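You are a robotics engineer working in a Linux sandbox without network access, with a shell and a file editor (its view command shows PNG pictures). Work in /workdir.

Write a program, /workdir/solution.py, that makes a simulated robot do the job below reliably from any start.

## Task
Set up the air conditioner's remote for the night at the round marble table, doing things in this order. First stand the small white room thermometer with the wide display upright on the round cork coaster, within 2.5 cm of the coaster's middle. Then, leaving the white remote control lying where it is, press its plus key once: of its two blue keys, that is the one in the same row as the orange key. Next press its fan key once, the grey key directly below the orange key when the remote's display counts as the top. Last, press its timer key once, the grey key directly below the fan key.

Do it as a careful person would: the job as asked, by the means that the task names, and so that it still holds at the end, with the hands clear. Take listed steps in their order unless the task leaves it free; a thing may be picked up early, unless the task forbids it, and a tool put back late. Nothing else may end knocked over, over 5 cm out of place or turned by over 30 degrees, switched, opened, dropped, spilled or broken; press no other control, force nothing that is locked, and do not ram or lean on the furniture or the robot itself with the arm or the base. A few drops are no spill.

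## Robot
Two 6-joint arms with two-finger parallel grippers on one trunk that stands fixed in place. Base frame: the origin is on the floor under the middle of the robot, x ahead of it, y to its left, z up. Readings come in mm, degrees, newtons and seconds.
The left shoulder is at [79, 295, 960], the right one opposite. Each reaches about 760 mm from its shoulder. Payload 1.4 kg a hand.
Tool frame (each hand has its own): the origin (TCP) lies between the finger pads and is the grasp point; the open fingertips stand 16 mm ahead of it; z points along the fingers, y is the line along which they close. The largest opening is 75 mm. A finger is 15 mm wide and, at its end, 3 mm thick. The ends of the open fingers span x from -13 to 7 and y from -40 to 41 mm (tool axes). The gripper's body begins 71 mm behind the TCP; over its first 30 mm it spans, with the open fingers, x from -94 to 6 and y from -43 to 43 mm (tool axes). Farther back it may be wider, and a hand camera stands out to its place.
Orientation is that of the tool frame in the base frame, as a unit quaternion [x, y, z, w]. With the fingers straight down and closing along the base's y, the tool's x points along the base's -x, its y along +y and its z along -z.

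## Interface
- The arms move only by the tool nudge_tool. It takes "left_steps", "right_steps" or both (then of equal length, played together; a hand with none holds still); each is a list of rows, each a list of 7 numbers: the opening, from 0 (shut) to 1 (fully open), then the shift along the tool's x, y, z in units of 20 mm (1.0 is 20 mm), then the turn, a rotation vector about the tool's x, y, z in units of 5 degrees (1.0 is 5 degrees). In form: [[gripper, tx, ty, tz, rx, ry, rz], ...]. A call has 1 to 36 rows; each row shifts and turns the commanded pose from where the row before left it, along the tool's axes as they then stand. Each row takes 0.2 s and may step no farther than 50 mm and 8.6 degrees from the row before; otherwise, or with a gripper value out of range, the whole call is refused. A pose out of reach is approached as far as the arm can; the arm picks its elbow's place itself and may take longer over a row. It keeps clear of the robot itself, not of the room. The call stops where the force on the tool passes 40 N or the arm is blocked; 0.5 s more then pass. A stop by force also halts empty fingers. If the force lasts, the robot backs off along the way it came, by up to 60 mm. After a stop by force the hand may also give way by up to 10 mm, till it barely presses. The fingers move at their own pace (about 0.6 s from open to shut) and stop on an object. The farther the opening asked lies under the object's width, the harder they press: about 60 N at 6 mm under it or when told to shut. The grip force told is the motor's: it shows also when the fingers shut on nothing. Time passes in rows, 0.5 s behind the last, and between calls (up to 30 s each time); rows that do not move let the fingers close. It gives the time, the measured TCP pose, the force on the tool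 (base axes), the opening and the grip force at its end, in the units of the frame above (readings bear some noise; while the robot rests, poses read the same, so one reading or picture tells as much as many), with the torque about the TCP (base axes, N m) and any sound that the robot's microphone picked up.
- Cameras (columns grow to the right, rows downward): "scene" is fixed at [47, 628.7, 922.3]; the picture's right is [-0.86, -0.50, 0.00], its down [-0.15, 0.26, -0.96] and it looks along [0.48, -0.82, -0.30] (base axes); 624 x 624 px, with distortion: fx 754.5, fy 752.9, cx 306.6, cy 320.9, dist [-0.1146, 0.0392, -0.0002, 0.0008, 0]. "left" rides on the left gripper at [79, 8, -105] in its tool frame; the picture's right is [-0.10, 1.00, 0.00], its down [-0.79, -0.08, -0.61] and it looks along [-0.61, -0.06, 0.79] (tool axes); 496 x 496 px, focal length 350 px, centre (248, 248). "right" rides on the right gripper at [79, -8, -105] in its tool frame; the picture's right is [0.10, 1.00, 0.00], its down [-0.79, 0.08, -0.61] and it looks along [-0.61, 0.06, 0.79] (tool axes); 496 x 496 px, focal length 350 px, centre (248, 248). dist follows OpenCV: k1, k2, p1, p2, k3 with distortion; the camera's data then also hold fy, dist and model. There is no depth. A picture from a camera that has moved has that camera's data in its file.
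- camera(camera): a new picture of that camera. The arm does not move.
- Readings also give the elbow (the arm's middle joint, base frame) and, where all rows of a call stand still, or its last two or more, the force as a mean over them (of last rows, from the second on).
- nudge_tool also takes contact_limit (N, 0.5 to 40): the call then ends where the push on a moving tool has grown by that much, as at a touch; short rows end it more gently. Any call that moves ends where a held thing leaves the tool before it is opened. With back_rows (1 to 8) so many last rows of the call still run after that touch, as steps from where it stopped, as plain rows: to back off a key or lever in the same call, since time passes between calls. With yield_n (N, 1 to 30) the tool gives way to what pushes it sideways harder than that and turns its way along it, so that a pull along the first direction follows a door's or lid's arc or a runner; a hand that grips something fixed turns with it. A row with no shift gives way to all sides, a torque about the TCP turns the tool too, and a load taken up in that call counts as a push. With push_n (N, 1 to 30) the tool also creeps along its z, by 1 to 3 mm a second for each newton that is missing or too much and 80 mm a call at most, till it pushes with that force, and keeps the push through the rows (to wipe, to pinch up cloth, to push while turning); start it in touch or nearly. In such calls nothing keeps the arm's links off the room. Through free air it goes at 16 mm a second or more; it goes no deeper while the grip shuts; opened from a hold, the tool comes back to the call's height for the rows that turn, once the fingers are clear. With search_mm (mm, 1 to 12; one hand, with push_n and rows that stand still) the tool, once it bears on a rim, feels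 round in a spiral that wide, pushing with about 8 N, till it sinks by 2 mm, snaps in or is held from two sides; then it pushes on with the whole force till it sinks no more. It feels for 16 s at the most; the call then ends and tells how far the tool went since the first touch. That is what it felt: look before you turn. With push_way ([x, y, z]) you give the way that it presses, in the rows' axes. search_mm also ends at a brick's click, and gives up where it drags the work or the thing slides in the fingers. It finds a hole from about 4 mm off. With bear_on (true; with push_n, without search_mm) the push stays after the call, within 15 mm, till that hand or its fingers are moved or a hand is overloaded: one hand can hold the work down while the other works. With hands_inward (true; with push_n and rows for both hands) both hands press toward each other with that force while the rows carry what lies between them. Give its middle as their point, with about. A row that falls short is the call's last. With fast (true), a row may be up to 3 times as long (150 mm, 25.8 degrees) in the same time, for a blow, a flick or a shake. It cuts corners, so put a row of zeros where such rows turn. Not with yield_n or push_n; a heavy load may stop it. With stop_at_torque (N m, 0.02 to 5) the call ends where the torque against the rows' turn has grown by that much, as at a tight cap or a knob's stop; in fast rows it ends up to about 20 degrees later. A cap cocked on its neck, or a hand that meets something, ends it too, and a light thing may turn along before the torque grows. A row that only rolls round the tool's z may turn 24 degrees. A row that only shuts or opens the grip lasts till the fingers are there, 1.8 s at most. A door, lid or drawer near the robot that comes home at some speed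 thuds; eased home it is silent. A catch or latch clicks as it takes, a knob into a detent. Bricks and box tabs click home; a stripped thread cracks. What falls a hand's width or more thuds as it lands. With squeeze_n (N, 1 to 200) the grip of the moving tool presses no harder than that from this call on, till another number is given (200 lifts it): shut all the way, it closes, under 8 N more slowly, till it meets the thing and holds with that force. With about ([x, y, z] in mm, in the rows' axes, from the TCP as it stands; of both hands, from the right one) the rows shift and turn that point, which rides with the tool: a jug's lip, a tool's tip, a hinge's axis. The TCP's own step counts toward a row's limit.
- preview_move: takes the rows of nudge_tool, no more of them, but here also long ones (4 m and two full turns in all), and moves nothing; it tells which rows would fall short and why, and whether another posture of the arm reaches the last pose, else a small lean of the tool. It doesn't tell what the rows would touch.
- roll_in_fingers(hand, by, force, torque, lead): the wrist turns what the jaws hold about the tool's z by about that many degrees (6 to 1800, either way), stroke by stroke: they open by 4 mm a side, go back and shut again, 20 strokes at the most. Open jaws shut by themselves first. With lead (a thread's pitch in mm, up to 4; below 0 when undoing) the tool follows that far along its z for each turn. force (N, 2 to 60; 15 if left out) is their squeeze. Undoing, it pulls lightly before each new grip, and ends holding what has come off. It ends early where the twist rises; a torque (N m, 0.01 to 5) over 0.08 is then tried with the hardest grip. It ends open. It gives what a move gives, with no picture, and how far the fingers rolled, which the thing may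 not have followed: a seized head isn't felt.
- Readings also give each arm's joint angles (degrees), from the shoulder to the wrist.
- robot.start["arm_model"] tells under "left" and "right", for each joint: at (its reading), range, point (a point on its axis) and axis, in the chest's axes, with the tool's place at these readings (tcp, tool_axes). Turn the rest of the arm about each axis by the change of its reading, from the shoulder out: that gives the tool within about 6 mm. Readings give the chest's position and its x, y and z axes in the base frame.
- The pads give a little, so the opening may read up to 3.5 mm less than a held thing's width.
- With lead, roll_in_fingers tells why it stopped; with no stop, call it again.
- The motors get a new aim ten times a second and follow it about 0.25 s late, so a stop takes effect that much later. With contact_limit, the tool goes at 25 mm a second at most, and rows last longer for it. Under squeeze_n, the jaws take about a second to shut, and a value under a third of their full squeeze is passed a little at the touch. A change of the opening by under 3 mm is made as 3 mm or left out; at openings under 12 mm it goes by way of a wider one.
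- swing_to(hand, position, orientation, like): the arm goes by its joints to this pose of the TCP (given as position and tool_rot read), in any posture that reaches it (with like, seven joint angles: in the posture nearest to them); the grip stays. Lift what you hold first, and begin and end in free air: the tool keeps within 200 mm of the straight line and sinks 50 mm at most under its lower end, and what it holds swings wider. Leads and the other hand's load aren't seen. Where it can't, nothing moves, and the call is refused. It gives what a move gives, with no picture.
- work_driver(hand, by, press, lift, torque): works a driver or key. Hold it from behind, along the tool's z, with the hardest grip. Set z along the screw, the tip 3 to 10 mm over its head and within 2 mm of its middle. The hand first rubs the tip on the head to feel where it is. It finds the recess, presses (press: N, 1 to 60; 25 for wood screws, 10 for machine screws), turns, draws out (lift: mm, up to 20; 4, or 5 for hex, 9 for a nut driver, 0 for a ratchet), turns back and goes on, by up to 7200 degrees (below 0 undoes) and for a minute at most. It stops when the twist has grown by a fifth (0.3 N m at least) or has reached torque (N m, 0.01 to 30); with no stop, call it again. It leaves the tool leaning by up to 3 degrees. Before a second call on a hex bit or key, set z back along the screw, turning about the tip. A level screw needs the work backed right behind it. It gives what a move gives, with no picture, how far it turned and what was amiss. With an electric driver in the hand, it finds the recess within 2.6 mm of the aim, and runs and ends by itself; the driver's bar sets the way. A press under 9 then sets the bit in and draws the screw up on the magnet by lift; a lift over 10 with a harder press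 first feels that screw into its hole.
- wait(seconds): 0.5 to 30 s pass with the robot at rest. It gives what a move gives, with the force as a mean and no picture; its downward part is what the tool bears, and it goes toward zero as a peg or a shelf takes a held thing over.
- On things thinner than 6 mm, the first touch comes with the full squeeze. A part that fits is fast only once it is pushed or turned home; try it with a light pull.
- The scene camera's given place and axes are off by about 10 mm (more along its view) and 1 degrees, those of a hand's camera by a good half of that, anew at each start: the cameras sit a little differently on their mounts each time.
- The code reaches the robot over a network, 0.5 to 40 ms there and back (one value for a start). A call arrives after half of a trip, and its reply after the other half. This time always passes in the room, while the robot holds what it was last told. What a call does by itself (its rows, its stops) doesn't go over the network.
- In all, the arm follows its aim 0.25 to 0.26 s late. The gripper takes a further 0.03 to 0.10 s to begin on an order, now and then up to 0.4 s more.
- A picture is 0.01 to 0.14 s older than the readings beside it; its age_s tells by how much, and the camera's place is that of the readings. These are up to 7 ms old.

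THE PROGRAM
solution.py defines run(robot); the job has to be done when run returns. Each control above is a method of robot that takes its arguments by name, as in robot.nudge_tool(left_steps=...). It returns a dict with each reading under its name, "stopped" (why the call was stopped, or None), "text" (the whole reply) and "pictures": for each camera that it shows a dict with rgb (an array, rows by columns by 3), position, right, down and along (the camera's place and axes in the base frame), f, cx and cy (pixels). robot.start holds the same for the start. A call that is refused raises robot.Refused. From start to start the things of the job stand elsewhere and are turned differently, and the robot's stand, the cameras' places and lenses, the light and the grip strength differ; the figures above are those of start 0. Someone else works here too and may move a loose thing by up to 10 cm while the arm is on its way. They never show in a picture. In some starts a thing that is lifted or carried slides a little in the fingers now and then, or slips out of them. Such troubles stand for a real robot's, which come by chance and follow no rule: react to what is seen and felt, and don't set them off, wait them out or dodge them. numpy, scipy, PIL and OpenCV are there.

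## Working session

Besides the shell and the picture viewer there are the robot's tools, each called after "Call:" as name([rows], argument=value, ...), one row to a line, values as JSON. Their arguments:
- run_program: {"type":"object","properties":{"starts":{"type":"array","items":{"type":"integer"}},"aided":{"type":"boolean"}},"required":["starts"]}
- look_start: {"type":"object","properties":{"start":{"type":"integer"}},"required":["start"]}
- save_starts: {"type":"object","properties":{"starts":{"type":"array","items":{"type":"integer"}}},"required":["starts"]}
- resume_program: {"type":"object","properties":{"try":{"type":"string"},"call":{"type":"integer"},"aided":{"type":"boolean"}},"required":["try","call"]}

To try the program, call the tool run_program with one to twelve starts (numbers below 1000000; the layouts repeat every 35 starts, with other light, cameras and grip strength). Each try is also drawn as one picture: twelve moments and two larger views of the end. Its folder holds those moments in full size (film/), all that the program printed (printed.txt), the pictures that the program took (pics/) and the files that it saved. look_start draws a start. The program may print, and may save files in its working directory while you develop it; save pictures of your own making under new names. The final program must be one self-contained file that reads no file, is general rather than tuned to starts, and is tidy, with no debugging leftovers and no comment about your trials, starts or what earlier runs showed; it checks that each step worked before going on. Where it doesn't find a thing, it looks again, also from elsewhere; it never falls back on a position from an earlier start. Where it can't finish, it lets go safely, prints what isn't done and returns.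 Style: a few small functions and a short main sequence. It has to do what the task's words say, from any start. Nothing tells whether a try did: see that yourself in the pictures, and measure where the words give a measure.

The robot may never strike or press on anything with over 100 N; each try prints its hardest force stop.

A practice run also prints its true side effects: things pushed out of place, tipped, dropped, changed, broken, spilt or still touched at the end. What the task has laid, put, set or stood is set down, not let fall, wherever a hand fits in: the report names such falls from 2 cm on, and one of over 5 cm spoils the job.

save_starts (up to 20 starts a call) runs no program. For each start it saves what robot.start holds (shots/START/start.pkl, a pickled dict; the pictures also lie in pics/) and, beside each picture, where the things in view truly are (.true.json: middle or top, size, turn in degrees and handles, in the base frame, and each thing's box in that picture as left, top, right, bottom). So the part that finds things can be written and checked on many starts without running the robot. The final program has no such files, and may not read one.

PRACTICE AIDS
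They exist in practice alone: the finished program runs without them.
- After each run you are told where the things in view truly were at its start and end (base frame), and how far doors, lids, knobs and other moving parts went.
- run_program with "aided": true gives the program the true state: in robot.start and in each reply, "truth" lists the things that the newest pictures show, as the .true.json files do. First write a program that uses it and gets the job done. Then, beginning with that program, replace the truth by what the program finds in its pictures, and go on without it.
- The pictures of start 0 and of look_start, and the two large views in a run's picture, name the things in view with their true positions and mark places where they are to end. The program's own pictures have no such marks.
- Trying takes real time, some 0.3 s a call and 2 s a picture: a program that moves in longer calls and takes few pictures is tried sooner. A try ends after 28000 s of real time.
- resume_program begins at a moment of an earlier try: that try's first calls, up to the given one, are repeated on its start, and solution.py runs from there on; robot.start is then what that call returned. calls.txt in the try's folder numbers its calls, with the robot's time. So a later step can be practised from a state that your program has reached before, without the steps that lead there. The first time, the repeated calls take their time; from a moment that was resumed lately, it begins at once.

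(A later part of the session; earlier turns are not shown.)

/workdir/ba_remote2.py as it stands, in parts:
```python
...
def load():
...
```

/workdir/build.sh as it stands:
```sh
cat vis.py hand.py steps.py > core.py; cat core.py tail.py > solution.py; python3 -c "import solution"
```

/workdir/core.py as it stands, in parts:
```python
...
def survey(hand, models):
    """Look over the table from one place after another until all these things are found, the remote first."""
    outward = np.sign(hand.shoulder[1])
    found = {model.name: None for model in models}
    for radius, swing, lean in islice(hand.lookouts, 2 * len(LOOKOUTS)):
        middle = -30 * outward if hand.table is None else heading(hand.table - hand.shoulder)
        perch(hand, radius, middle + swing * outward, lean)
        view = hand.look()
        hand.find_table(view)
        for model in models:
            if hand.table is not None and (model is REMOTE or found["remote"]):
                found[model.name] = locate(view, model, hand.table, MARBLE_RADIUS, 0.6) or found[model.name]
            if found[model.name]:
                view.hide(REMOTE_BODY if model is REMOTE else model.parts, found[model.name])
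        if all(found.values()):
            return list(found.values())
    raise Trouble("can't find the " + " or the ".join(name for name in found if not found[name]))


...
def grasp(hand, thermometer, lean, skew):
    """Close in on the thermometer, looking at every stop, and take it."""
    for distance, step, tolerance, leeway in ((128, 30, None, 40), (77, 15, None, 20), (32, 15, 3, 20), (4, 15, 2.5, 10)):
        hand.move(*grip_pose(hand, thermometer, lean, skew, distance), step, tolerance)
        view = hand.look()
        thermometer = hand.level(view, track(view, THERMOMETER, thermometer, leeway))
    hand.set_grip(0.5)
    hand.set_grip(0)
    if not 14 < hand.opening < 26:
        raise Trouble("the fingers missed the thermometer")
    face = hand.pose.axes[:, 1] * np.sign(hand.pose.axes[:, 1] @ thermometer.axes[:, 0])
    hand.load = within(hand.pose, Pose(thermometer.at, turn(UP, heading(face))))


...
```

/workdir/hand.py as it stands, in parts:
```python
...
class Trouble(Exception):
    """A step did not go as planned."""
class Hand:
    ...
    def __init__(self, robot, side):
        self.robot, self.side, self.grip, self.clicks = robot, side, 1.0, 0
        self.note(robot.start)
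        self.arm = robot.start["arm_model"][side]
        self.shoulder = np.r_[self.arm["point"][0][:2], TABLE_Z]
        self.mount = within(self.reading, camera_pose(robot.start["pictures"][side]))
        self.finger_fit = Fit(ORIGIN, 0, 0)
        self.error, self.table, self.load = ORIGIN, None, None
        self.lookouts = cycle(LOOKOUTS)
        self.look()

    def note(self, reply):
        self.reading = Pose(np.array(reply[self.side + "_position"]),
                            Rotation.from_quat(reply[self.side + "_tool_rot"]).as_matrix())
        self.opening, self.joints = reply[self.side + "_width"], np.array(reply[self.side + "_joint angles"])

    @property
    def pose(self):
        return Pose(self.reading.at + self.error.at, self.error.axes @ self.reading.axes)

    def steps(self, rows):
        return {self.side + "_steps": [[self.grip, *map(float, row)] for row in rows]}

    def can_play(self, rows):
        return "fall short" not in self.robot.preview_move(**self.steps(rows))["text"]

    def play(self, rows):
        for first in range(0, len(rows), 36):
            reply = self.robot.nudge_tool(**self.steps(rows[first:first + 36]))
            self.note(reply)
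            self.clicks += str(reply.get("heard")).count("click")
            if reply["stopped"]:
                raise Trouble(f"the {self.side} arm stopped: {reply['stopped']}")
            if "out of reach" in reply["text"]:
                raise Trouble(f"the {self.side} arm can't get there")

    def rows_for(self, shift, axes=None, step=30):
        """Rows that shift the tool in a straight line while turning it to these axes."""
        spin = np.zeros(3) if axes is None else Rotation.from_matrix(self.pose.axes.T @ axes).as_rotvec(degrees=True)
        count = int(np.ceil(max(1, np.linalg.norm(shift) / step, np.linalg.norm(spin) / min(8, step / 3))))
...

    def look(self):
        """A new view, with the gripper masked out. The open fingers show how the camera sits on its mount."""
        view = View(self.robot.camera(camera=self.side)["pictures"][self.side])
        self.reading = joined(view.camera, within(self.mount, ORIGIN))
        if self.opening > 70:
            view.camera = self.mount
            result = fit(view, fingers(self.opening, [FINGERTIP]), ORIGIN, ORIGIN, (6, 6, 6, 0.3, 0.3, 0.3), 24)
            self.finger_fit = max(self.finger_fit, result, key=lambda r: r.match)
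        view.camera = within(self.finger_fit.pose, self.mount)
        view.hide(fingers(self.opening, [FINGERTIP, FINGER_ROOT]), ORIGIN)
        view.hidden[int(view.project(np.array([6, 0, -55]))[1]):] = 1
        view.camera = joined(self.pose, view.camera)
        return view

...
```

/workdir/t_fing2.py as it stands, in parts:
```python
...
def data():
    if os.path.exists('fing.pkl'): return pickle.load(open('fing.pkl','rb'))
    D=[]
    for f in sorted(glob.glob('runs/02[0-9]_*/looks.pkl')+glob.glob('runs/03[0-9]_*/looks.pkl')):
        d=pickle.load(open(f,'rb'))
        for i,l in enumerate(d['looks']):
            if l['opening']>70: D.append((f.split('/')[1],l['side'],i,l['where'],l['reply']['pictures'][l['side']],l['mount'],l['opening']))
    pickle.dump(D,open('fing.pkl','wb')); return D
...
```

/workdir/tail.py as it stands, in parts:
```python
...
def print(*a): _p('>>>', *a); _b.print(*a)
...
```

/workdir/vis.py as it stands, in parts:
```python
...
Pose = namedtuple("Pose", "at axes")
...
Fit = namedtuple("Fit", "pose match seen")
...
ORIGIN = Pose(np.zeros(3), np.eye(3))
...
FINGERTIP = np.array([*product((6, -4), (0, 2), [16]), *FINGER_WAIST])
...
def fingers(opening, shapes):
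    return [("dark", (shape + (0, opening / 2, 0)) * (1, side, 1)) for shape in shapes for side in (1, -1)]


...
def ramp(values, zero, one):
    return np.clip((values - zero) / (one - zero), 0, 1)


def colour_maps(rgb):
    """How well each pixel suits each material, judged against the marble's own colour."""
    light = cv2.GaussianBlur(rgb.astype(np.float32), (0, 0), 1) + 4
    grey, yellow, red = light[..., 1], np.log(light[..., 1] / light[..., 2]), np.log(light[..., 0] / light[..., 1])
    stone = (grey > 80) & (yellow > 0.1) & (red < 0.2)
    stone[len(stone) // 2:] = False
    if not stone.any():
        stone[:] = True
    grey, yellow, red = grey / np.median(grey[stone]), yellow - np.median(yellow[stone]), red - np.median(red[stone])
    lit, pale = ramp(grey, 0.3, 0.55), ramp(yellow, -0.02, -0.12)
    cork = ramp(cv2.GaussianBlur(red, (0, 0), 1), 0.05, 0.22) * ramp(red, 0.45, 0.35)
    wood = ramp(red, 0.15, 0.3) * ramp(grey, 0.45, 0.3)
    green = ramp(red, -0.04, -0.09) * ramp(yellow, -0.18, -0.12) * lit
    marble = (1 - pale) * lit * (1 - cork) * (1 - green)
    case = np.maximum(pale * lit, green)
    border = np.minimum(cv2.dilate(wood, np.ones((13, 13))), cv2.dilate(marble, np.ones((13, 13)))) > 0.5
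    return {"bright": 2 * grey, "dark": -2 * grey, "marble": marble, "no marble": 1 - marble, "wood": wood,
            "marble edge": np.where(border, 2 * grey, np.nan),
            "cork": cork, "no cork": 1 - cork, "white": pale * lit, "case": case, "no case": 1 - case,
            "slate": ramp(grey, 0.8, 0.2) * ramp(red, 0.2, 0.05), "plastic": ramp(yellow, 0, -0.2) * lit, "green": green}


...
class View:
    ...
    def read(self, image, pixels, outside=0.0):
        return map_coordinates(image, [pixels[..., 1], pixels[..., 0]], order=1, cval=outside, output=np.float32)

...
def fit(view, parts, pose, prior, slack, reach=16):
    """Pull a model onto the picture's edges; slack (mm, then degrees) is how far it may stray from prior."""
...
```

```bash
cd /workdir && python3 - <<'E'
import pickle,collections
print(collections.Counter(d[6] for d in pickle.load(open('fing.pkl','rb'))))
def sub(s,a,b):
    assert s.count(a)==1,(a,s.count(a)); return s.replace(a,b)
v=open('vis.py').read()
v=sub(v,'''    return [("dark", (shape + (0, opening / 2, 0)) * (1, side, 1)) for shape in shapes for side in (1, -1)]''',
'''    return [("always dark", (shape + (0, opening / 2, 0)) * (1, side, 1)) for shape in shapes for side in (1, -1)]''')
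v=sub(v,'''    border = np.minimum(cv2.dilate(wood, np.ones((13, 13))), cv2.dilate(marble, np.ones((13, 13)))) > 0.5
    return {"bright": 2 * grey, "dark": -2 * grey, "marble": marble, "no marble": 1 - marble, "wood": wood,
            "marble edge": np.where(border, 2 * grey, np.nan),
            "cork": cork, "no cork": 1 - cork, "white": pale * lit, "case": case, "no case": 1 - case,
            "slate": ramp(grey, 0.8, 0.2) * ramp(red, 0.2, 0.05), "plastic": ramp(yellow, 0, -0.2) * lit, "green": green}''',
'''    border = np.minimum(cv2.dilate(wood, np.ones((13, 13))), cv2.dilate(marble, np.ones((13, 13)))) > 0.5
    return {"bright": 2 * grey, "dark": -2 * grey, "marble": marble, "no marble": 1 - marble, "wood": wood,
            "marble edge": np.where(border, 2 * grey, np.nan), "cork": cork, "no cork": 1 - cork,
            "white": pale * lit, "case": case, "no case": 1 - case, "green": green,
            "slate": ramp(grey, 0.8, 0.2) * ramp(red, 0.2, 0.05), "plastic": ramp(yellow, 0, -0.2) * lit}''')
open('vis.py','w').write(v)
h=open('hand.py').read()
h=sub(h,'''        self.finger_fit = Fit(ORIGIN, 0, 0)
''','''        self.finger_fit, self.always_dark = Fit(ORIGIN, 0, 0), 0
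''')
h=sub(h,'''    def look(self):
        """A new view, with the gripper masked out. The open fingers show how the camera sits on its mount."""
''','''    @property
    def calibrated(self):
        return self.finger_fit.match > 0.48

    def calibrate(self, view):
        """Find how the camera sits on its mount: the open fingers are what stays dark from picture to picture."""
        view.maps["always dark"] = self.always_dark = np.minimum(self.always_dark, view.maps["dark"])
        view.camera, tips = self.mount, fingers(self.opening, [FINGERTIP])
        for x, y in product(range(-16, 17, 8), repeat=2):
            result = fit(view, tips, Pose(np.array([x, y, 0]), np.eye(3)), ORIGIN, (6, 6, 6, 0.3, 0.3, 0.3), 14)
            if result.match > self.finger_fit.match:
                self.finger_fit = result

    def look(self):
        """A new view, with the gripper masked out."""
''')
h=sub(h,'''        if self.opening > 70:
            view.camera = self.mount
            result = fit(view, fingers(self.opening, [FINGERTIP]), ORIGIN, ORIGIN, (6, 6, 6, 0.3, 0.3, 0.3), 24)
            self.finger_fit = max(self.finger_fit, result, key=lambda r: r.match)
''','''        if self.opening > 74 and not self.calibrated:
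            self.calibrate(view)
''')
open('hand.py','w').write(h)
s=open('steps.py').read()
s=sub(s,'''        if all(found.values()):
            return list(found.values())
    raise Trouble("can't find the " + " or the ".join(name for name in found if not found[name]))
''','''        if all(found.values()) and hand.calibrated:
            break
    if not all(found.values()):
        raise Trouble("can't find the " + " or the ".join(name for name in found if not found[name]))
    return list(found.values())
''')
s=sub(s,'''    for distance, step, tolerance, leeway in ((128, 30, None, 40), (77, 15, None, 20), (32, 15, 3, 20), (4, 15, 2.5, 10)):
''','''    stops = (128, 30, None, 40), (77, 15, None, 20), (32, 15, 3, 20), (4, 15, 2.5, 10)
    for distance, step, tolerance, leeway in stops:
''')
open('steps.py','w').write(s)
E
sh build.sh; awk 'length>120{print FILENAME": "FNR": "length}' core.py; cat t_rem.py | head -20; grep -n "NONE" -B6 runs/026_start107/log.txt runs/026_start115/log.txt | cut -c1-170; grep -h "thermometer [0-9]" runs/026_start107/log.txt runs/026_start115/log.txt | cut -c1-100
```

```text
Counter({75.0: 161, 74.9: 98, 75.1: 30, 75.2: 29, 74.8: 8, 74.5: 4, 74.6: 2, 74.7: 1, 74.4: 1})
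import pickle,numpy as np,sys
from core import *
import core
np.set_printoptions(suppress=True,precision=1,linewidth=180)
def restore(l):
    v=View(l['reply']['pictures'][l['side']]); mount=Pose(*l['mount']); tool=Pose(*l['tool']); v.camera=Pose(*l['camera'])
    v.hide(fingers(l['opening'],[FINGERTIP,FINGER_ROOT]),tool); v.hidden[int(v.project(placed(tool,(6,0,-55)))[1]):]=1
    v.table=l['table'] if l['table'] is not None else tool.at
    return v,tool
if __name__=='__main__':
  for run in sys.argv[1:]:
    d=pickle.load(open(f'runs/{run}/looks.pkl','rb'))
    for i,l in enumerate(d['looks']):
        if 'remote' not in l['found']: continue
        v,tool=restore(l); old=Pose(*l['found']['remote'])
        rs=[refine(v,REMOTE,Pose(old.at+dd,old.axes)) for dd in ((0,0,0),(4,4,0),(-4,3,4),(0,-5,-3))]
        r=max(rs,key=lambda r:r.match); tip=(placed(tool,(6,0,16))-r.pose.at)@r.pose.axes
        print(i,l['where'],old.at,r.pose.at,r.pose.axes[:2,2]*57.3,f'{r.match:.2f}/{r.seen:.2f}','spread',np.array([np.linalg.norm(q.pose.at-r.pose.at) for q in rs]),'tip',tip)
runs/026_start107/log.txt-1-  look0 left __init__ tcp [375.  125.1 858.4] err [0. 0.] dz 0.0 fing [-3.4  7.9 -0.7] 0.43
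runs/026_start107/log.txt-2-  look1 right __init__ tcp [ 422.4 -185.7  817.5] err [0. 0.] dz 0.0 fing [ 2.7  5.3 -4.8] 0.41
runs/026_start107/log.txt-3-    mv r n6 ~[ -32.6 -114.1   22.9] -> [ 389.2 -299.2  838.7] F [4.1, 0.4, 0.0] w 75.0 el 101 t 2.0    
runs/026_start107/log.txt-4-    mv l n5 ~[ 24.3  12.3 -18.4] -> [393.2 142.8 843. ] F [-4.1, 1.5, -0.3] w 75.0 el 88 t 3.5    
runs/026_start107/log.txt-5-  look2 left survey tcp [393.1 142.5 843. ] err [0. 0.] dz 0.0 fing [-3.5  7.8 -0.1] 0.49
runs/026_start107/log.txt-6-     table 0.93/0.44 at [498.7 -27.1 551.8] up [-0.2 -0.1]
runs/026_start107/log.txt:7:     remote NONE ['0.96/0.39', '0.56/0.30', '0.29/0.39']
--
runs/026_start107/log.txt-14-LEAN (np.float64(33.46196281638694), 0)
runs/026_start107/log.txt-15-    mv l n11 ~[144.3 -36.2 -95.8] -> [459.  209.  714.9] F [-3.0, -0.8, 2.7] w 75.0 el 100 t 11.0    
runs/026_start107/log.txt-16-  look4 left grasp tcp [458.6 210.  711.8] err [-0.5 -0. ] dz -3.4 fing [-3.5  7.9 -0.2] 0.57
runs/026_start107/log.txt-17-     thermometer 0.80/0.76 at [470.  125.7 546.2] yaw 1.6 up [0.8 0.2]
runs/026_start107/log.txt-18-    mv l n5 ~[  6.  -33.3 -43.8] -> [464.1 177.8 671.9] F [-3.5, 1.5, 2.8] w 75.0 el 96 t 13.1    
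runs/026_start107/log.txt-19-  look5 left grasp tcp [463.7 178.5 672.6] err [-0.3 -0.8] dz 0.6 fing [-3.5  7.9 -0.2] 0.57
runs/026_start107/log.txt:20:     thermometer NONE ['0.33/0.52', '0.33/0.52', '0.24/0.54']
runs/026_start107/log.txt-21->>> Starting over: the thermometer is no longer where it was.
runs/026_start107/log.txt-22-    mv l n3 ~[ 0.1  0.1 27.3] -> [463.6 177.  691. ] F [2.6, -0.7, -2.1] w 75.0 el 97 t 14.9    
runs/026_start107/log.txt-23-    mv l n9 ~[  64.6 -131.4  110.9] -> [440.3  59.8 847.2] F [-4.7, 3.3, 0.0] w 75.0 el 62 t 17.2    
runs/026_start107/log.txt-24-  look6 left survey tcp [439.9  59.9 848. ] err [-0.3 -0.8] dz 0.6 fing [-3.5  7.9 -0.2] 0.57
runs/026_start107/log.txt-25-     table 0.91/0.36 at [500.3 -35.1 555.9] up [-1.   0.5]
runs/026_start107/log.txt-26-     remote 1.00/0.90 at [448.1 -63.8 550.4] yaw 5.5 up [-0.3 -0.5]
runs/026_start107/log.txt:27:     thermometer NONE ['0.57/0.51', '0.51/0.51', '0.51/0.51']
--
runs/026_start115/log.txt-10-LEAN (np.float64(36.87390414124747), 0)
runs/026_start115/log.txt-11-    mv l n11 ~[  -5.    14.3 -147.8] -> [343.8 191.8 709.4] F [0.4, -1.5, 0.9] w 74.9 el 134 t 8.7    
runs/026_start115/log.txt-12-  look3 left grasp tcp [343.3 193.3 709.1] err [1.5 0.1] dz -0.4 fing [-0.8 -2.5 -7.9] 0.48
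runs/026_start115/log.txt-13-     thermometer 0.73/0.73 at [347.5 108.5 550.2] yaw 1.1 up [ 0.9 -0.5]
runs/026_start115/log.txt-14-    mv l n5 ~[ -1.1 -32.2 -39.4] -> [340.7 160.2 670.1] F [-1.9, 0.9, 2.5] w 74.9 el 132 t 10.8    
runs/026_start115/log.txt-15-  look4 left grasp tcp [340.3 161.5 668.6] err [ 1.  -0.8] dz -1.4 fing [-0.8 -2.5 -7.9] 0.48
runs/026_start115/log.txt:16:     thermometer NONE ['0.21/0.74', '0.21/0.75', '0.20/0.72']
--
runs/026_start115/log.txt-18-    mv l n3 ~[ 0.2 -0.1 31.4] -> [340.1 159.4 695.7] F [2.2, 0.8, -2.4] w 74.9 el 133 t 12.4    
runs/026_start115/log.txt-19-    mv l n11 ~[ 65.  -65.7 107.9] -> [344.2 129.3 846.5] F [-4.1, 2.4, 0.2] w 74.9 el 81 t 15.1    
runs/026_start115/log.txt-20-  look5 left survey tcp [344.2 129.3 845.2] err [ 1.  -0.8] dz -1.4 fing [-0.8 -2.5 -8.2] 0.56
runs/026_start115/log.txt-21-     table 1.00/0.64 at [445.3  21.  551.3] up [-0.7 -0.2]
runs/026_start115/log.txt-22-     remote 1.00/0.88 at [395.4 -11.7 549.7] yaw 5.5 up [ 0.1 -0.5]
runs/026_start115/log.txt-23-     thermometer 0.92/0.59 at [291.8  97.4 553.9] yaw 5.1 up [ 0.1 -0.4]
runs/026_start115/log.txt:24:     coaster NONE ['0.00/0.38', '0.00/0.68', '0.00/0.31']
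runs/026_start115/log.txt-25-    mv l n5 ~[ 98.3 -61.6  21.5] -> [443.6  66.2 842.3] F [-4.0, 3.7, -0.1] w 74.9 el 64 t 18.1    
runs/026_start115/log.txt-26-  look6 left survey tcp [443.6  66.3 840.5] err [ 0.7 -0.1] dz -2.1 fing [-0.8 -2.5 -8.2] 0.56
runs/026_start115/log.txt-27-     table 0.91/0.27 at [444.6  11.7 551. ] up [-0.3  0.8]
runs/026_start115/log.txt-28-     remote 1.00/1.00 at [396.3 -15.2 550.1] yaw 5.2 up [-0.3 -0.8]
runs/026_start115/log.txt:29:     thermometer NONE ['0.56/0.48', '0.56/0.48', '0.55/0.49']
     thermometer 0.90/0.41 at [466.6 125.7 552.9] yaw 1.1 up [ 0.9 -0.1]
     thermometer 0.80/0.76 at [470.  125.7 546.2] yaw 1.6 up [0.8 0.2]
     thermometer 0.79/0.67 at [393.8  94.9 553.5] yaw -1.8 up [ 1.8 -0.1]
     thermometer 0.76/0.75 at [390.8  93.1 548.5] yaw -1.5 up [0.7 0.7]
     thermometer 0.77/0.76 at [390.3  91.  549.7] yaw -1.6 up [-0.1  0.3]
     thermometer 0.79/0.75 at [389.1  90.8 550.3] yaw -1.7 up [-0.1  0.1]
     thermometer 0.76/0.74 at [388.   89.4 550.3] yaw -1.8 up [-0.1 -0.1]
     thermometer 0.90/0.76 at [589.7  72.9 557.8] yaw 66.8 up [-0.9  0.8]
     thermometer 0.81/0.73 at [349.8 104.7 553.7] yaw 1.4 up [ 0.1 -1.5]
     thermometer 0.73/0.73 at [347.5 108.5 550.2] yaw 1.1 up [ 0.9 -0.5]
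     thermometer 0.92/0.59 at [291.8  97.4 553.9] yaw 5.1 up [ 0.1 -0.4]
     thermometer 0.83/0.75 at [289.3 102.2 548.7] yaw 4.3 up [ 1.3 -0.7]
     thermometer 0.81/0.73 at [291.1  98.  548.9] yaw 4.2 up [-0.1  0. ]
     thermometer 0.74/0.73 at [290.1  96.7 549.6] yaw 4.0 up [0.  0.3]
     thermometer 0.64/0.73 at [289.6  97.2 550.1] yaw 4.1 up [-0. -0.]
     thermometer 0.80/0.74 at [628.7 137.2 559.5] yaw 74.0 up [-1.1  0.9]
```

Call:
run_program(starts=[106,117,118,119,120,121,122,123,124,125,126,127], aided=true)

```text
start 106: the program ran to its end; ended at 91 s after 75 calls; force stops 0; side effects: none; picture: runs/027_start106/film.png
truly, at the start (base frame, mm): room thermometer middle [406.0, -2.0, 592.0], turned -90.0 degrees; coaster top [601.0, 38.0, 556.0], turned -131.0 degrees; white remote plus key middle [418.0, -129.0, 573.0], slid to -0.0 (shut 0.0, open 1.0); white remote fan key middle [396.0, -95.0, 573.0], slid to -0.0 (shut 0.0, open 1.0); white remote timer key middle [377.0, -96.0, 573.0], slid to -0.0 (shut 0.0, open 1.0); white remote minus key middle [398.0, -130.0, 573.0], slid to -0.0 (shut 0.0, open 1.0); white remote light key middle [379.0, -131.0, 573.0], slid to -0.0 (shut 0.0, open 1.0); white remote mode key middle [417.0, -111.0, 573.0], slid to -0.0 (shut 0.0, open 1.0); white remote swing key middle [397.0, -113.0, 573.0], slid to -0.0 (shut 0.0, open 1.0); white remote turbo key middle [378.0, -114.0, 573.0], slid to -0.0 (shut 0.0, open 1.0); white remote power key middle [416.0, -94.0, 573.0], slid to -0.0 (shut 0.0, open 1.0); white remote control middle [397.0, -113.0, 561.0], turned -86.0 degrees; white remote battery lid middle [348.0, -116.0, 552.0], slid to 0.0 (shut 0.0, open 54.0); coaster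 middle [601.0, 38.0, 553.0], turned -131.0 degrees; remote stand middle [624.0, -162.0, 600.0], turned -90.0 degrees; round marble table middle [444.0, -82.0, 275.0], turned -90.0 degrees
truly, at the end (base frame, mm): room thermometer middle [605.0, 39.0, 598.0], turned -24.0 degrees; coaster top [601.0, 38.0, 556.0], turned -131.0 degrees; white remote plus key middle [418.0, -129.0, 573.0], slid to -0.0 (shut 0.0, open 1.0); white remote fan key middle [396.0, -95.0, 573.0], slid to -0.0 (shut 0.0, open 1.0); white remote timer key middle [377.0, -96.0, 573.0], slid to -0.0 (shut 0.0, open 1.0); white remote light key middle [379.0, -132.0, 573.0], slid to -0.0 (shut 0.0, open 1.0); white remote minus key middle [398.0, -130.0, 573.0], slid to -0.0 (shut 0.0, open 1.0); white remote turbo key middle [378.0, -114.0, 573.0], slid to -0.0 (shut 0.0, open 1.0); white remote swing key middle [397.0, -113.0, 573.0], slid to -0.0 (shut 0.0, open 1.0); white remote mode key middle [417.0, -111.0, 573.0], slid to -0.0 (shut 0.0, open 1.0); white remote control middle [398.0, -113.0, 561.0], turned -86.0 degrees; white remote power key middle [416.0, -94.0, 573.0], slid to -0.0 (shut 0.0, open 1.0); white remote battery lid middle [348.0, -116.0, 552.0], slid to 0.0 (shut 0.0, open 54.0); remote stand middle [624.0, -162.0, 600.0], turned -90.0 degrees; round marble table middle [444.0, -82.0, 275.0], turned -90.0 degrees; coaster middle [601.0, 38.0, 553.0], turned -131.0 degrees
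truly, parts that move: white remote plus key slides from 0 (shut) to 1 (open) mm: -0 at the start, -0 to -0 on the way, -0 at the end; white remote fan key slides from 0 (shut) to 1 (open) mm: -0 at the start, -0 to -0 on the way, -0 at the end; white remote timer key slides from 0 (shut) to 1 (open) mm: -0 at the start, -0 to -0 on the way, -0 at the end; white remote minus key slides from 0 (shut) to 1 (open) mm: -0 at the start, -0 to -0 on the way, -0 at the end; white remote light key slides from 0 (shut) to 1 (open) mm: -0 at the start, -0 to -0 on the way, -0 at the end; white remote mode key slides from 0 (shut) to 1 (open) mm: -0 at the start, -0 to -0 on the way, -0 at the end; white remote swing key slides from 0 (shut) to 1 (open) mm: -0 at the start, -0 to -0 on the way, -0 at the end; white remote turbo key slides from 0 (shut) to 1 (open) mm: -0 at the start, -0 to -0 on the way, -0 at the end
heard 1 1 1 looks 27

start 117: the program ran to its end; ended at 89 s after 76 calls; force stops 0; side effects: none; picture: runs/027_start117/film.png
truly, at the start (base frame, mm): room thermometer middle [320.0, 0.0, 592.0], turned -90.0 degrees; coaster top [515.0, 67.0, 556.0], turned -3.0 degrees; white remote plus key middle [468.0, -79.0, 573.0], slid to -0.0 (shut 0.0, open 1.0); white remote fan key middle [446.0, -45.0, 573.0], slid to -0.0 (shut 0.0, open 1.0); white remote timer key middle [427.0, -46.0, 573.0], slid to -0.0 (shut 0.0, open 1.0); white remote light key middle [429.0, -82.0, 573.0], slid to -0.0 (shut 0.0, open 1.0); white remote minus key middle [448.0, -80.0, 573.0], slid to -0.0 (shut 0.0, open 1.0); white remote turbo key middle [428.0, -64.0, 573.0], slid to -0.0 (shut 0.0, open 1.0); coaster middle [515.0, 67.0, 553.0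], turned -3.0 degrees; white remote swing key middle [447.0, -63.0, 573.0], slid to -0.0 (shut 0.0, open 1.0); white remote mode key middle [467.0, -61.0, 573.0], slid to -0.0 (shut 0.0, open 1.0); white remote control middle [447.0, -63.0, 561.0], turned -86.0 degrees; white remote power key middle [466.0, -44.0, 573.0], slid to -0.0 (shut 0.0, open 1.0); round marble table middle [494.0, -32.0, 275.0], turned -90.0 degrees; remote stand middle [674.0, -112.0, 600.0], turned -90.0 degrees
truly, at the end (base frame, mm): room thermometer middle [520.0, 68.0, 598.0], turned -23.0 degrees; coaster top [515.0, 67.0, 556.0], turned -3.0 degrees; white remote plus key middle [468.0, -79.0, 573.0], slid to -0.0 (shut 0.0, open 1.0); white remote fan key middle [446.0, -45.0, 573.0], slid to -0.0 (shut 0.0, open 1.0); white remote timer key middle [427.0, -46.0, 573.0], slid to -0.0 (shut 0.0, open 1.0); white remote light key middle [429.0, -81.0, 573.0], slid to -0.0 (shut 0.0, open 1.0); white remote minus key middle [448.0, -80.0, 573.0], slid to -0.0 (shut 0.0, open 1.0); white remote turbo key middle [428.0, -64.0, 573.0], slid to -0.0 (shut 0.0, open 1.0); white remote swing key middle [447.0, -63.0, 573.0], slid to -0.0 (shut 0.0, open 1.0); white remote mode key middle [467.0, -61.0, 573.0], slid to -0.0 (shut 0.0, open 1.0); white remote control middle [448.0, -62.0, 561.0], turned -86.0 degrees; white remote power key middle [466.0, -44.0, 573.0], slid to -0.0 (shut 0.0, open 1.0); coaster middle [515.0, 67.0, 553.0], turned -3.0 degrees; remote stand middle [674.0, -112.0, 600.0], turned -90.0 degrees
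truly, parts that move: white remote plus key slides from 0 (shut) to 1 (open) mm: -0 at the start, -0 to -0 on the way, -0 at the end; white remote fan key slides from 0 (shut) to 1 (open) mm: -0 at the start, -0 to -0 on the way, -0 at the end; white remote timer key slides from 0 (shut) to 1 (open) mm: -0 at the start, -0 to -0 on the way, -0 at the end; white remote light key slides from 0 (shut) to 1 (open) mm: -0 at the start, -0 to -0 on the way, -0 at the end; white remote minus key slides from 0 (shut) to 1 (open) mm: -0 at the start, -0 to -0 on the way, -0 at the end; white remote turbo key slides from 0 (shut) to 1 (open) mm: -0 at the start, -0 to -0 on the way, -0 at the end; white remote swing key slides from 0 (shut) to 1 (open) mm: -0 at the start, -0 to -0 on the way, -0 at the end; white remote mode key slides from 0 (shut) to 1 (open) mm: -0 at the start, -0 to -0 on the way, -0 at the end
heard 1 1 1 looks 27

start 118: the program ran to its end; ended at 185 s after 152 calls; force stops 0; side effects: none; picture: runs/027_start118/film.png
truly, at the start (base frame, mm): room thermometer middle [430.0, 31.0, 592.0], turned -90.0 degrees; coaster top [642.0, 40.0, 556.0], turned -80.0 degrees; white remote plus key middle [518.0, -129.0, 573.0], slid to -0.0 (shut 0.0, open 1.0); white remote fan key middle [496.0, -95.0, 573.0], slid to -0.0 (shut 0.0, open 1.0); white remote timer key middle [477.0, -96.0, 573.0], slid to -0.0 (shut 0.0, open 1.0); white remote light key middle [479.0, -132.0, 573.0], slid to -0.0 (shut 0.0, open 1.0); white remote turbo key middle [478.0, -114.0, 573.0], slid to -0.0 (shut 0.0, open 1.0); white remote minus key middle [498.0, -130.0, 573.0], slid to -0.0 (shut 0.0, open 1.0); white remote swing key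 middle [497.0, -113.0, 573.0], slid to -0.0 (shut 0.0, open 1.0); white remote mode key middle [517.0, -111.0, 573.0], slid to -0.0 (shut 0.0, open 1.0); white remote control middle [497.0, -113.0, 561.0], turned -86.0 degrees; white remote power key middle [516.0, -94.0, 573.0], slid to -0.0 (shut 0.0, open 1.0); coaster middle [642.0, 40.0, 553.0], turned -80.0 degrees; round marble table middle [544.0, -82.0, 275.0], turned -90.0 degrees; remote stand middle [724.0, -162.0, 600.0], turned -90.0 degrees
truly, at the end (base frame, mm): room thermometer middle [641.0, 39.0, 598.0], turned -25.0 degrees; coaster top [642.0, 40.0, 556.0], turned -80.0 degrees; white remote plus key middle [518.0, -129.0, 573.0], slid to -0.0 (shut 0.0, open 1.0); white remote fan key middle [496.0, -95.0, 573.0], slid to -0.0 (shut 0.0, open 1.0); white remote timer key middle [477.0, -97.0, 573.0], slid to -0.0 (shut 0.0, open 1.0); white remote light key middle [479.0, -132.0, 573.0], slid to -0.0 (shut 0.0, open 1.0); white remote minus key middle [498.0, -130.0, 573.0], slid to -0.0 (shut 0.0, open 1.0); white remote turbo key middle [478.0, -114.0, 573.0], slid to -0.0 (shut 0.0, open 1.0); white remote swing key middle [497.0, -113.0, 573.0], slid to -0.0 (shut 0.0, open 1.0); white remote mode key middle [517.0, -111.0, 573.0], slid to -0.0 (shut 0.0, open 1.0); white remote control middle [497.0, -113.0, 561.0], turned -86.0 degrees; white remote power key middle [516.0, -94.0, 573.0], slid to -0.0 (shut 0.0, open 1.0); round marble table middle [544.0, -82.0, 275.0], turned -90.0 degrees
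truly, parts that move: white remote plus key slides from 0 (shut) to 1 (open) mm: -0 at the start, -0 to -0 on the way, -0 at the end; white remote fan key slides from 0 (shut) to 1 (open) mm: -0 at the start, -0 to -0 on the way, -0 at the end; white remote timer key slides from 0 (shut) to 1 (open) mm: -0 at the start, -0 to -0 on the way, -0 at the end; white remote light key slides from 0 (shut) to 1 (open) mm: -0 at the start, -0 to -0 on the way, -0 at the end; white remote turbo key slides from 0 (shut) to 1 (open) mm: -0 at the start, -0 to -0 on the way, -0 at the end; white remote minus key slides from 0 (shut) to 1 (open) mm: -0 at the start, -0 to -0 on the way, -0 at the end; white remote swing key slides from 0 (shut) to 1 (open) mm: -0 at the start, -0 to -0 on the way, -0 at the end; white remote mode key slides from 0 (shut) to 1 (open) mm: -0 at the start, -0 to -0 on the way, -0 at the end
Starting over: the thermometer is no longer where it was.
Starting over: the thermometer hangs too low in the fingers.
Starting over: the thermometer hangs too low in the fingers.
heard 1 1 1 looks 52

start 119: the program ran to its end; ended at 92 s after 79 calls; force stops 0; side effects: none; picture: runs/027_start119/film.png
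truly, at the start (base frame, mm): room thermometer middle [341.0, 39.0, 592.0], turned -90.0 degrees; coaster top [593.0, 74.0, 556.0], turned 82.0 degrees; white remote plus key middle [468.0, -79.0, 573.0], slid to -0.0 (shut 0.0, open 1.0); white remote fan key middle [446.0, -45.0, 573.0], slid to -0.0 (shut 0.0, open 1.0); white remote timer key middle [427.0, -46.0, 573.0], slid to -0.0 (shut 0.0, open 1.0); white remote light key middle [429.0, -82.0, 573.0], slid to -0.0 (shut 0.0, open 1.0); white remote turbo key middle [428.0, -64.0, 573.0], slid to -0.0 (shut 0.0, open 1.0); white remote minus key middle [448.0, -80.0, 573.0], slid to -0.0 (shut 0.0, open 1.0); white remote swing key middle [447.0, -63.0, 573.0], slid to -0.0 (shut 0.0, open 1.0); white remote mode key middle [467.0, -61.0, 573.0], slid to -0.0 (shut 0.0, open 1.0); white remote control middle [447.0, -63.0, 561.0], turned -86.0 degrees; white remote power key middle [466.0, -44.0, 573.0], slid to -0.0 (shut 0.0, open 1.0); coaster middle [593.0, 74.0, 553.0], turned 82.0 degrees; round marble table middle [494.0, -32.0, 275.0], turned -90.0 degrees; remote stand middle [674.0, -112.0, 600.0], turned -90.0 degrees
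truly, at the end (base frame, mm): room thermometer middle [597.0, 77.0, 598.0], turned -24.0 degrees; coaster top [593.0, 74.0, 556.0], turned 82.0 degrees; white remote plus key middle [468.0, -79.0, 573.0], slid to -0.0 (shut 0.0, open 1.0); white remote fan key middle [446.0, -45.0, 573.0], slid to -0.0 (shut 0.0, open 1.0); white remote timer key middle [427.0, -46.0, 573.0], slid to -0.0 (shut 0.0, open 1.0); white remote light key middle [429.0, -82.0, 573.0], slid to -0.0 (shut 0.0, open 1.0); white remote minus key middle [448.0, -80.0, 573.0], slid to -0.0 (shut 0.0, open 1.0); white remote turbo key middle [428.0, -64.0, 573.0], slid to -0.0 (shut 0.0, open 1.0); white remote swing key middle [447.0, -63.0, 573.0], slid to -0.0 (shut 0.0, open 1.0); white remote mode key middle [467.0, -61.0, 573.0], slid to -0.0 (shut 0.0, open 1.0); white remote control middle [447.0, -63.0, 561.0], turned -86.0 degrees; white remote power key middle [466.0, -44.0, 573.0], slid to -0.0 (shut 0.0, open 1.0); coaster middle [593.0, 74.0, 553.0], turned 82.0 degrees; remote stand middle [674.0, -112.0, 600.0], turned -90.0 degrees
truly, parts that move: white remote plus key slides from 0 (shut) to 1 (open) mm: -0 at the start, -0 to -0 on the way, -0 at the end; white remote fan key slides from 0 (shut) to 1 (open) mm: -0 at the start, -0 to -0 on the way, -0 at the end; white remote timer key slides from 0 (shut) to 1 (open) mm: -0 at the start, -0 to -0 on the way, -0 at the end; white remote light key slides from 0 (shut) to 1 (open) mm: -0 at the start, -0 to -0 on the way, -0 at the end; white remote turbo key slides from 0 (shut) to 1 (open) mm: -0 at the start, -0 to -0 on the way, -0 at the end; white remote minus key slides from 0 (shut) to 1 (open) mm: -0 at the start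, -0 to -0 on the way, -0 at the end; white remote swing key slides from 0 (shut) to 1 (open) mm: -0 at the start, -0 to -0 on the way, -0 at the end; white remote mode key slides from 0 (shut) to 1 (open) mm: -0 at the start, -0 to -0 on the way, -0 at the end
heard 1 1 1 looks 28

start 120: the program ran to its end; ended at 105 s after 87 calls; force stops 0; side effects: none; picture: runs/027_start120/film.png
truly, at the start (base frame, mm): room thermometer middle [339.0, 38.0, 592.0], turned -90.0 degrees; coaster top [546.0, 80.0, 556.0], turned 31.0 degrees; white remote plus key middle [418.0, -79.0, 573.0], slid to -0.0 (shut 0.0, open 1.0); white remote fan key middle [396.0, -45.0, 573.0], slid to -0.0 (shut 0.0, open 1.0); white remote timer key middle [377.0, -46.0, 573.0], slid to -0.0 (shut 0.0, open 1.0); white remote light key middle [379.0, -81.0, 573.0], slid to -0.0 (shut 0.0, open 1.0); white remote minus key middle [398.0, -80.0, 573.0], slid to -0.0 (shut 0.0, open 1.0); white remote turbo key middle [378.0, -64.0, 573.0], slid to -0.0 (shut 0.0, open 1.0); white remote swing key middle [397.0, -63.0, 573.0], slid to -0.0 (shut 0.0, open 1.0); white remote mode key middle [417.0, -61.0, 573.0], slid to -0.0 (shut 0.0, open 1.0); white remote control middle [397.0, -63.0, 561.0], turned -86.0 degrees; white remote power key middle [416.0, -44.0, 573.0], slid to -0.0 (shut 0.0, open 1.0); white remote battery lid middle [348.0, -66.0, 552.0], slid to 0.0 (shut 0.0, open 54.0); coaster middle [546.0, 80.0, 553.0], turned 31.0 degrees; round marble table middle [444.0, -32.0, 275.0], turned -90.0 degrees; remote stand middle [624.0, -112.0, 600.0], turned -90.0 degrees
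truly, at the end (base frame, mm): room thermometer middle [548.0, 78.0, 598.0], turned -26.0 degrees; coaster top [546.0, 80.0, 556.0], turned 31.0 degrees; white remote plus key middle [418.0, -79.0, 573.0], slid to -0.0 (shut 0.0, open 1.0); white remote fan key middle [396.0, -45.0, 573.0], slid to -0.0 (shut 0.0, open 1.0); white remote timer key middle [377.0, -46.0, 573.0], slid to -0.0 (shut 0.0, open 1.0); white remote light key middle [379.0, -82.0, 573.0], slid to -0.0 (shut 0.0, open 1.0); white remote minus key middle [398.0, -80.0, 573.0], slid to -0.0 (shut 0.0, open 1.0); white remote turbo key middle [378.0, -64.0, 573.0], slid to -0.0 (shut 0.0, open 1.0); white remote swing key middle [397.0, -63.0, 573.0], slid to -0.0 (shut 0.0, open 1.0); white remote mode key middle [417.0, -61.0, 573.0], slid to -0.0 (shut 0.0, open 1.0); white remote control middle [397.0, -63.0, 561.0], turned -86.0 degrees; white remote power key middle [416.0, -44.0, 573.0], slid to -0.0 (shut 0.0, open 1.0); white remote battery lid middle [348.0, -66.0, 552.0], slid to 0.0 (shut 0.0, open 54.0); coaster middle [546.0, 80.0, 553.0], turned 31.0 degrees; remote stand middle [624.0, -112.0, 600.0], turned -90.0 degrees
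truly, parts that move: white remote plus key slides from 0 (shut) to 1 (open) mm: -0 at the start, -0 to -0 on the way, -0 at the end; white remote fan key slides from 0 (shut) to 1 (open) mm: -0 at the start, -0 to -0 on the way, -0 at the end; white remote timer key slides from 0 (shut) to 1 (open) mm: -0 at the start, -0 to -0 on the way, -0 at the end; white remote light key slides from 0 (shut) to 1 (open) mm: -0 at the start, -0 to -0 on the way, -0 at the end; white remote minus key slides from 0 (shut) to 1 (open) mm: -0 at the start, -0 to -0 on the way, -0 at the end; white remote turbo key slides from 0 (shut) to 1 (open) mm: -0 at the start, -0 to -0 on the way, -0 at the end; white remote swing key slides from 0 (shut) to 1 (open) mm: -0 at the start, -0 to -0 on the way, -0 at the end; white remote mode key slides from 0 (shut) to 1 (open) mm: -0 at the start, -0 to -0 on the way, -0 at the end
Starting over: the thermometer is no longer where it was.
heard 1 1 1 looks 32

start 121: the program ran to its end; ended at 94 s after 80 calls; force stops 0; side effects: none; picture: runs/027_start121/film.png
truly, at the start (base frame, mm): room thermometer middle [423.0, 131.0, 592.0], turned -90.0 degrees; coaster top [654.0, 63.0, 556.0], turned 151.0 degrees; white remote plus key middle [518.0, -79.0, 573.0], slid to -0.0 (shut 0.0, open 1.0); white remote fan key middle [496.0, -45.0, 573.0], slid to -0.0 (shut 0.0, open 1.0); white remote timer key middle [477.0, -46.0, 573.0], slid to -0.0 (shut 0.0, open 1.0); white remote light key middle [479.0, -82.0, 573.0], slid to -0.0 (shut 0.0, open 1.0); white remote turbo key middle [478.0, -64.0, 573.0], slid to -0.0 (shut 0.0, open 1.0); white remote minus key middle [498.0, -80.0, 573.0], slid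 to -0.0 (shut 0.0, open 1.0); white remote swing key middle [497.0, -63.0, 573.0], slid to -0.0 (shut 0.0, open 1.0); white remote mode key middle [517.0, -61.0, 573.0], slid to -0.0 (shut 0.0, open 1.0); white remote control middle [497.0, -63.0, 561.0], turned -86.0 degrees; white remote power key middle [516.0, -44.0, 573.0], slid to -0.0 (shut 0.0, open 1.0); coaster middle [654.0, 63.0, 553.0], turned 151.0 degrees; round marble table middle [544.0, -32.0, 275.0], turned -90.0 degrees; remote stand middle [724.0, -112.0, 600.0], turned -90.0 degrees
truly, at the end (base frame, mm): room thermometer middle [657.0, 62.0, 598.0], turned -18.0 degrees; coaster top [654.0, 63.0, 556.0], turned 151.0 degrees; white remote plus key middle [518.0, -79.0, 573.0], slid to -0.0 (shut 0.0, open 1.0); white remote fan key middle [496.0, -45.0, 573.0], slid to -0.0 (shut 0.0, open 1.0); white remote timer key middle [477.0, -47.0, 573.0], slid to -0.0 (shut 0.0, open 1.0); white remote light key middle [479.0, -82.0, 573.0], slid to -0.0 (shut 0.0, open 1.0); white remote minus key middle [498.0, -80.0, 573.0], slid to -0.0 (shut 0.0, open 1.0); white remote turbo key middle [478.0, -64.0, 573.0], slid to -0.0 (shut 0.0, open 1.0); white remote swing key middle [497.0, -63.0, 573.0], slid to -0.0 (shut 0.0, open 1.0); white remote mode key middle [517.0, -61.0, 573.0], slid to -0.0 (shut 0.0, open 1.0); white remote control middle [497.0, -63.0, 561.0], turned -86.0 degrees; white remote power key middle [516.0, -44.0, 573.0], slid to -0.0 (shut 0.0, open 1.0)
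truly, parts that move: white remote plus key slides from 0 (shut) to 1 (open) mm: -0 at the start, -0 to -0 on the way, -0 at the end; white remote fan key slides from 0 (shut) to 1 (open) mm: -0 at the start, -0 to -0 on the way, -0 at the end; white remote timer key slides from 0 (shut) to 1 (open) mm: -0 at the start, -0 to -0 on the way, -0 at the end; white remote light key slides from 0 (shut) to 1 (open) mm: -0 at the start, -0 to -0 on the way, -0 at the end; white remote turbo key slides from 0 (shut) to 1 (open) mm: -0 at the start, -0 to -0 on the way, -0 at the end; white remote minus key slides from 0 (shut) to 1 (open) mm: -0 at the start, -0 to -0 on the way, -0 at the end; white remote swing key slides from 0 (shut) to 1 (open) mm: -0 at the start, -0 to -0 on the way, -0 at the end; white remote mode key slides from 0 (shut) to 1 (open) mm: -0 at the start, -0 to -0 on the way, -0 at the end
heard 1 1 1 looks 29

start 122: the program ran to its end; ended at 93 s after 83 calls; force stops 0; side effects: none; picture: runs/027_start122/film.png
truly, at the start (base frame, mm): room thermometer middle [303.0, 60.0, 592.0], turned -90.0 degrees; coaster top [437.0, 84.0, 556.0], turned -85.0 degrees; white remote plus key middle [468.0, -79.0, 573.0], slid to -0.0 (shut 0.0, open 1.0); white remote fan key middle [446.0, -45.0, 573.0], slid to -0.0 (shut 0.0, open 1.0); white remote timer key middle [427.0, -46.0, 573.0], slid to -0.0 (shut 0.0, open 1.0); coaster middle [437.0, 84.0, 553.0], turned -85.0 degrees; white remote light key middle [429.0, -82.0, 573.0], slid to -0.0 (shut 0.0, open 1.0); white remote minus key middle [448.0, -80.0, 573.0], slid to -0.0 (shut 0.0, open 1.0); white remote turbo key middle [428.0, -64.0, 573.0], slid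 to -0.0 (shut 0.0, open 1.0); white remote swing key middle [447.0, -63.0, 573.0], slid to -0.0 (shut 0.0, open 1.0); white remote mode key middle [467.0, -61.0, 573.0], slid to -0.0 (shut 0.0, open 1.0); white remote power key middle [466.0, -44.0, 573.0], slid to -0.0 (shut 0.0, open 1.0); white remote control middle [447.0, -63.0, 561.0], turned -86.0 degrees; white remote battery lid middle [398.0, -66.0, 552.0], slid to 0.0 (shut 0.0, open 54.0); remote stand middle [674.0, -112.0, 600.0], turned -90.0 degrees; round marble table middle [494.0, -32.0, 275.0], turned -90.0 degrees
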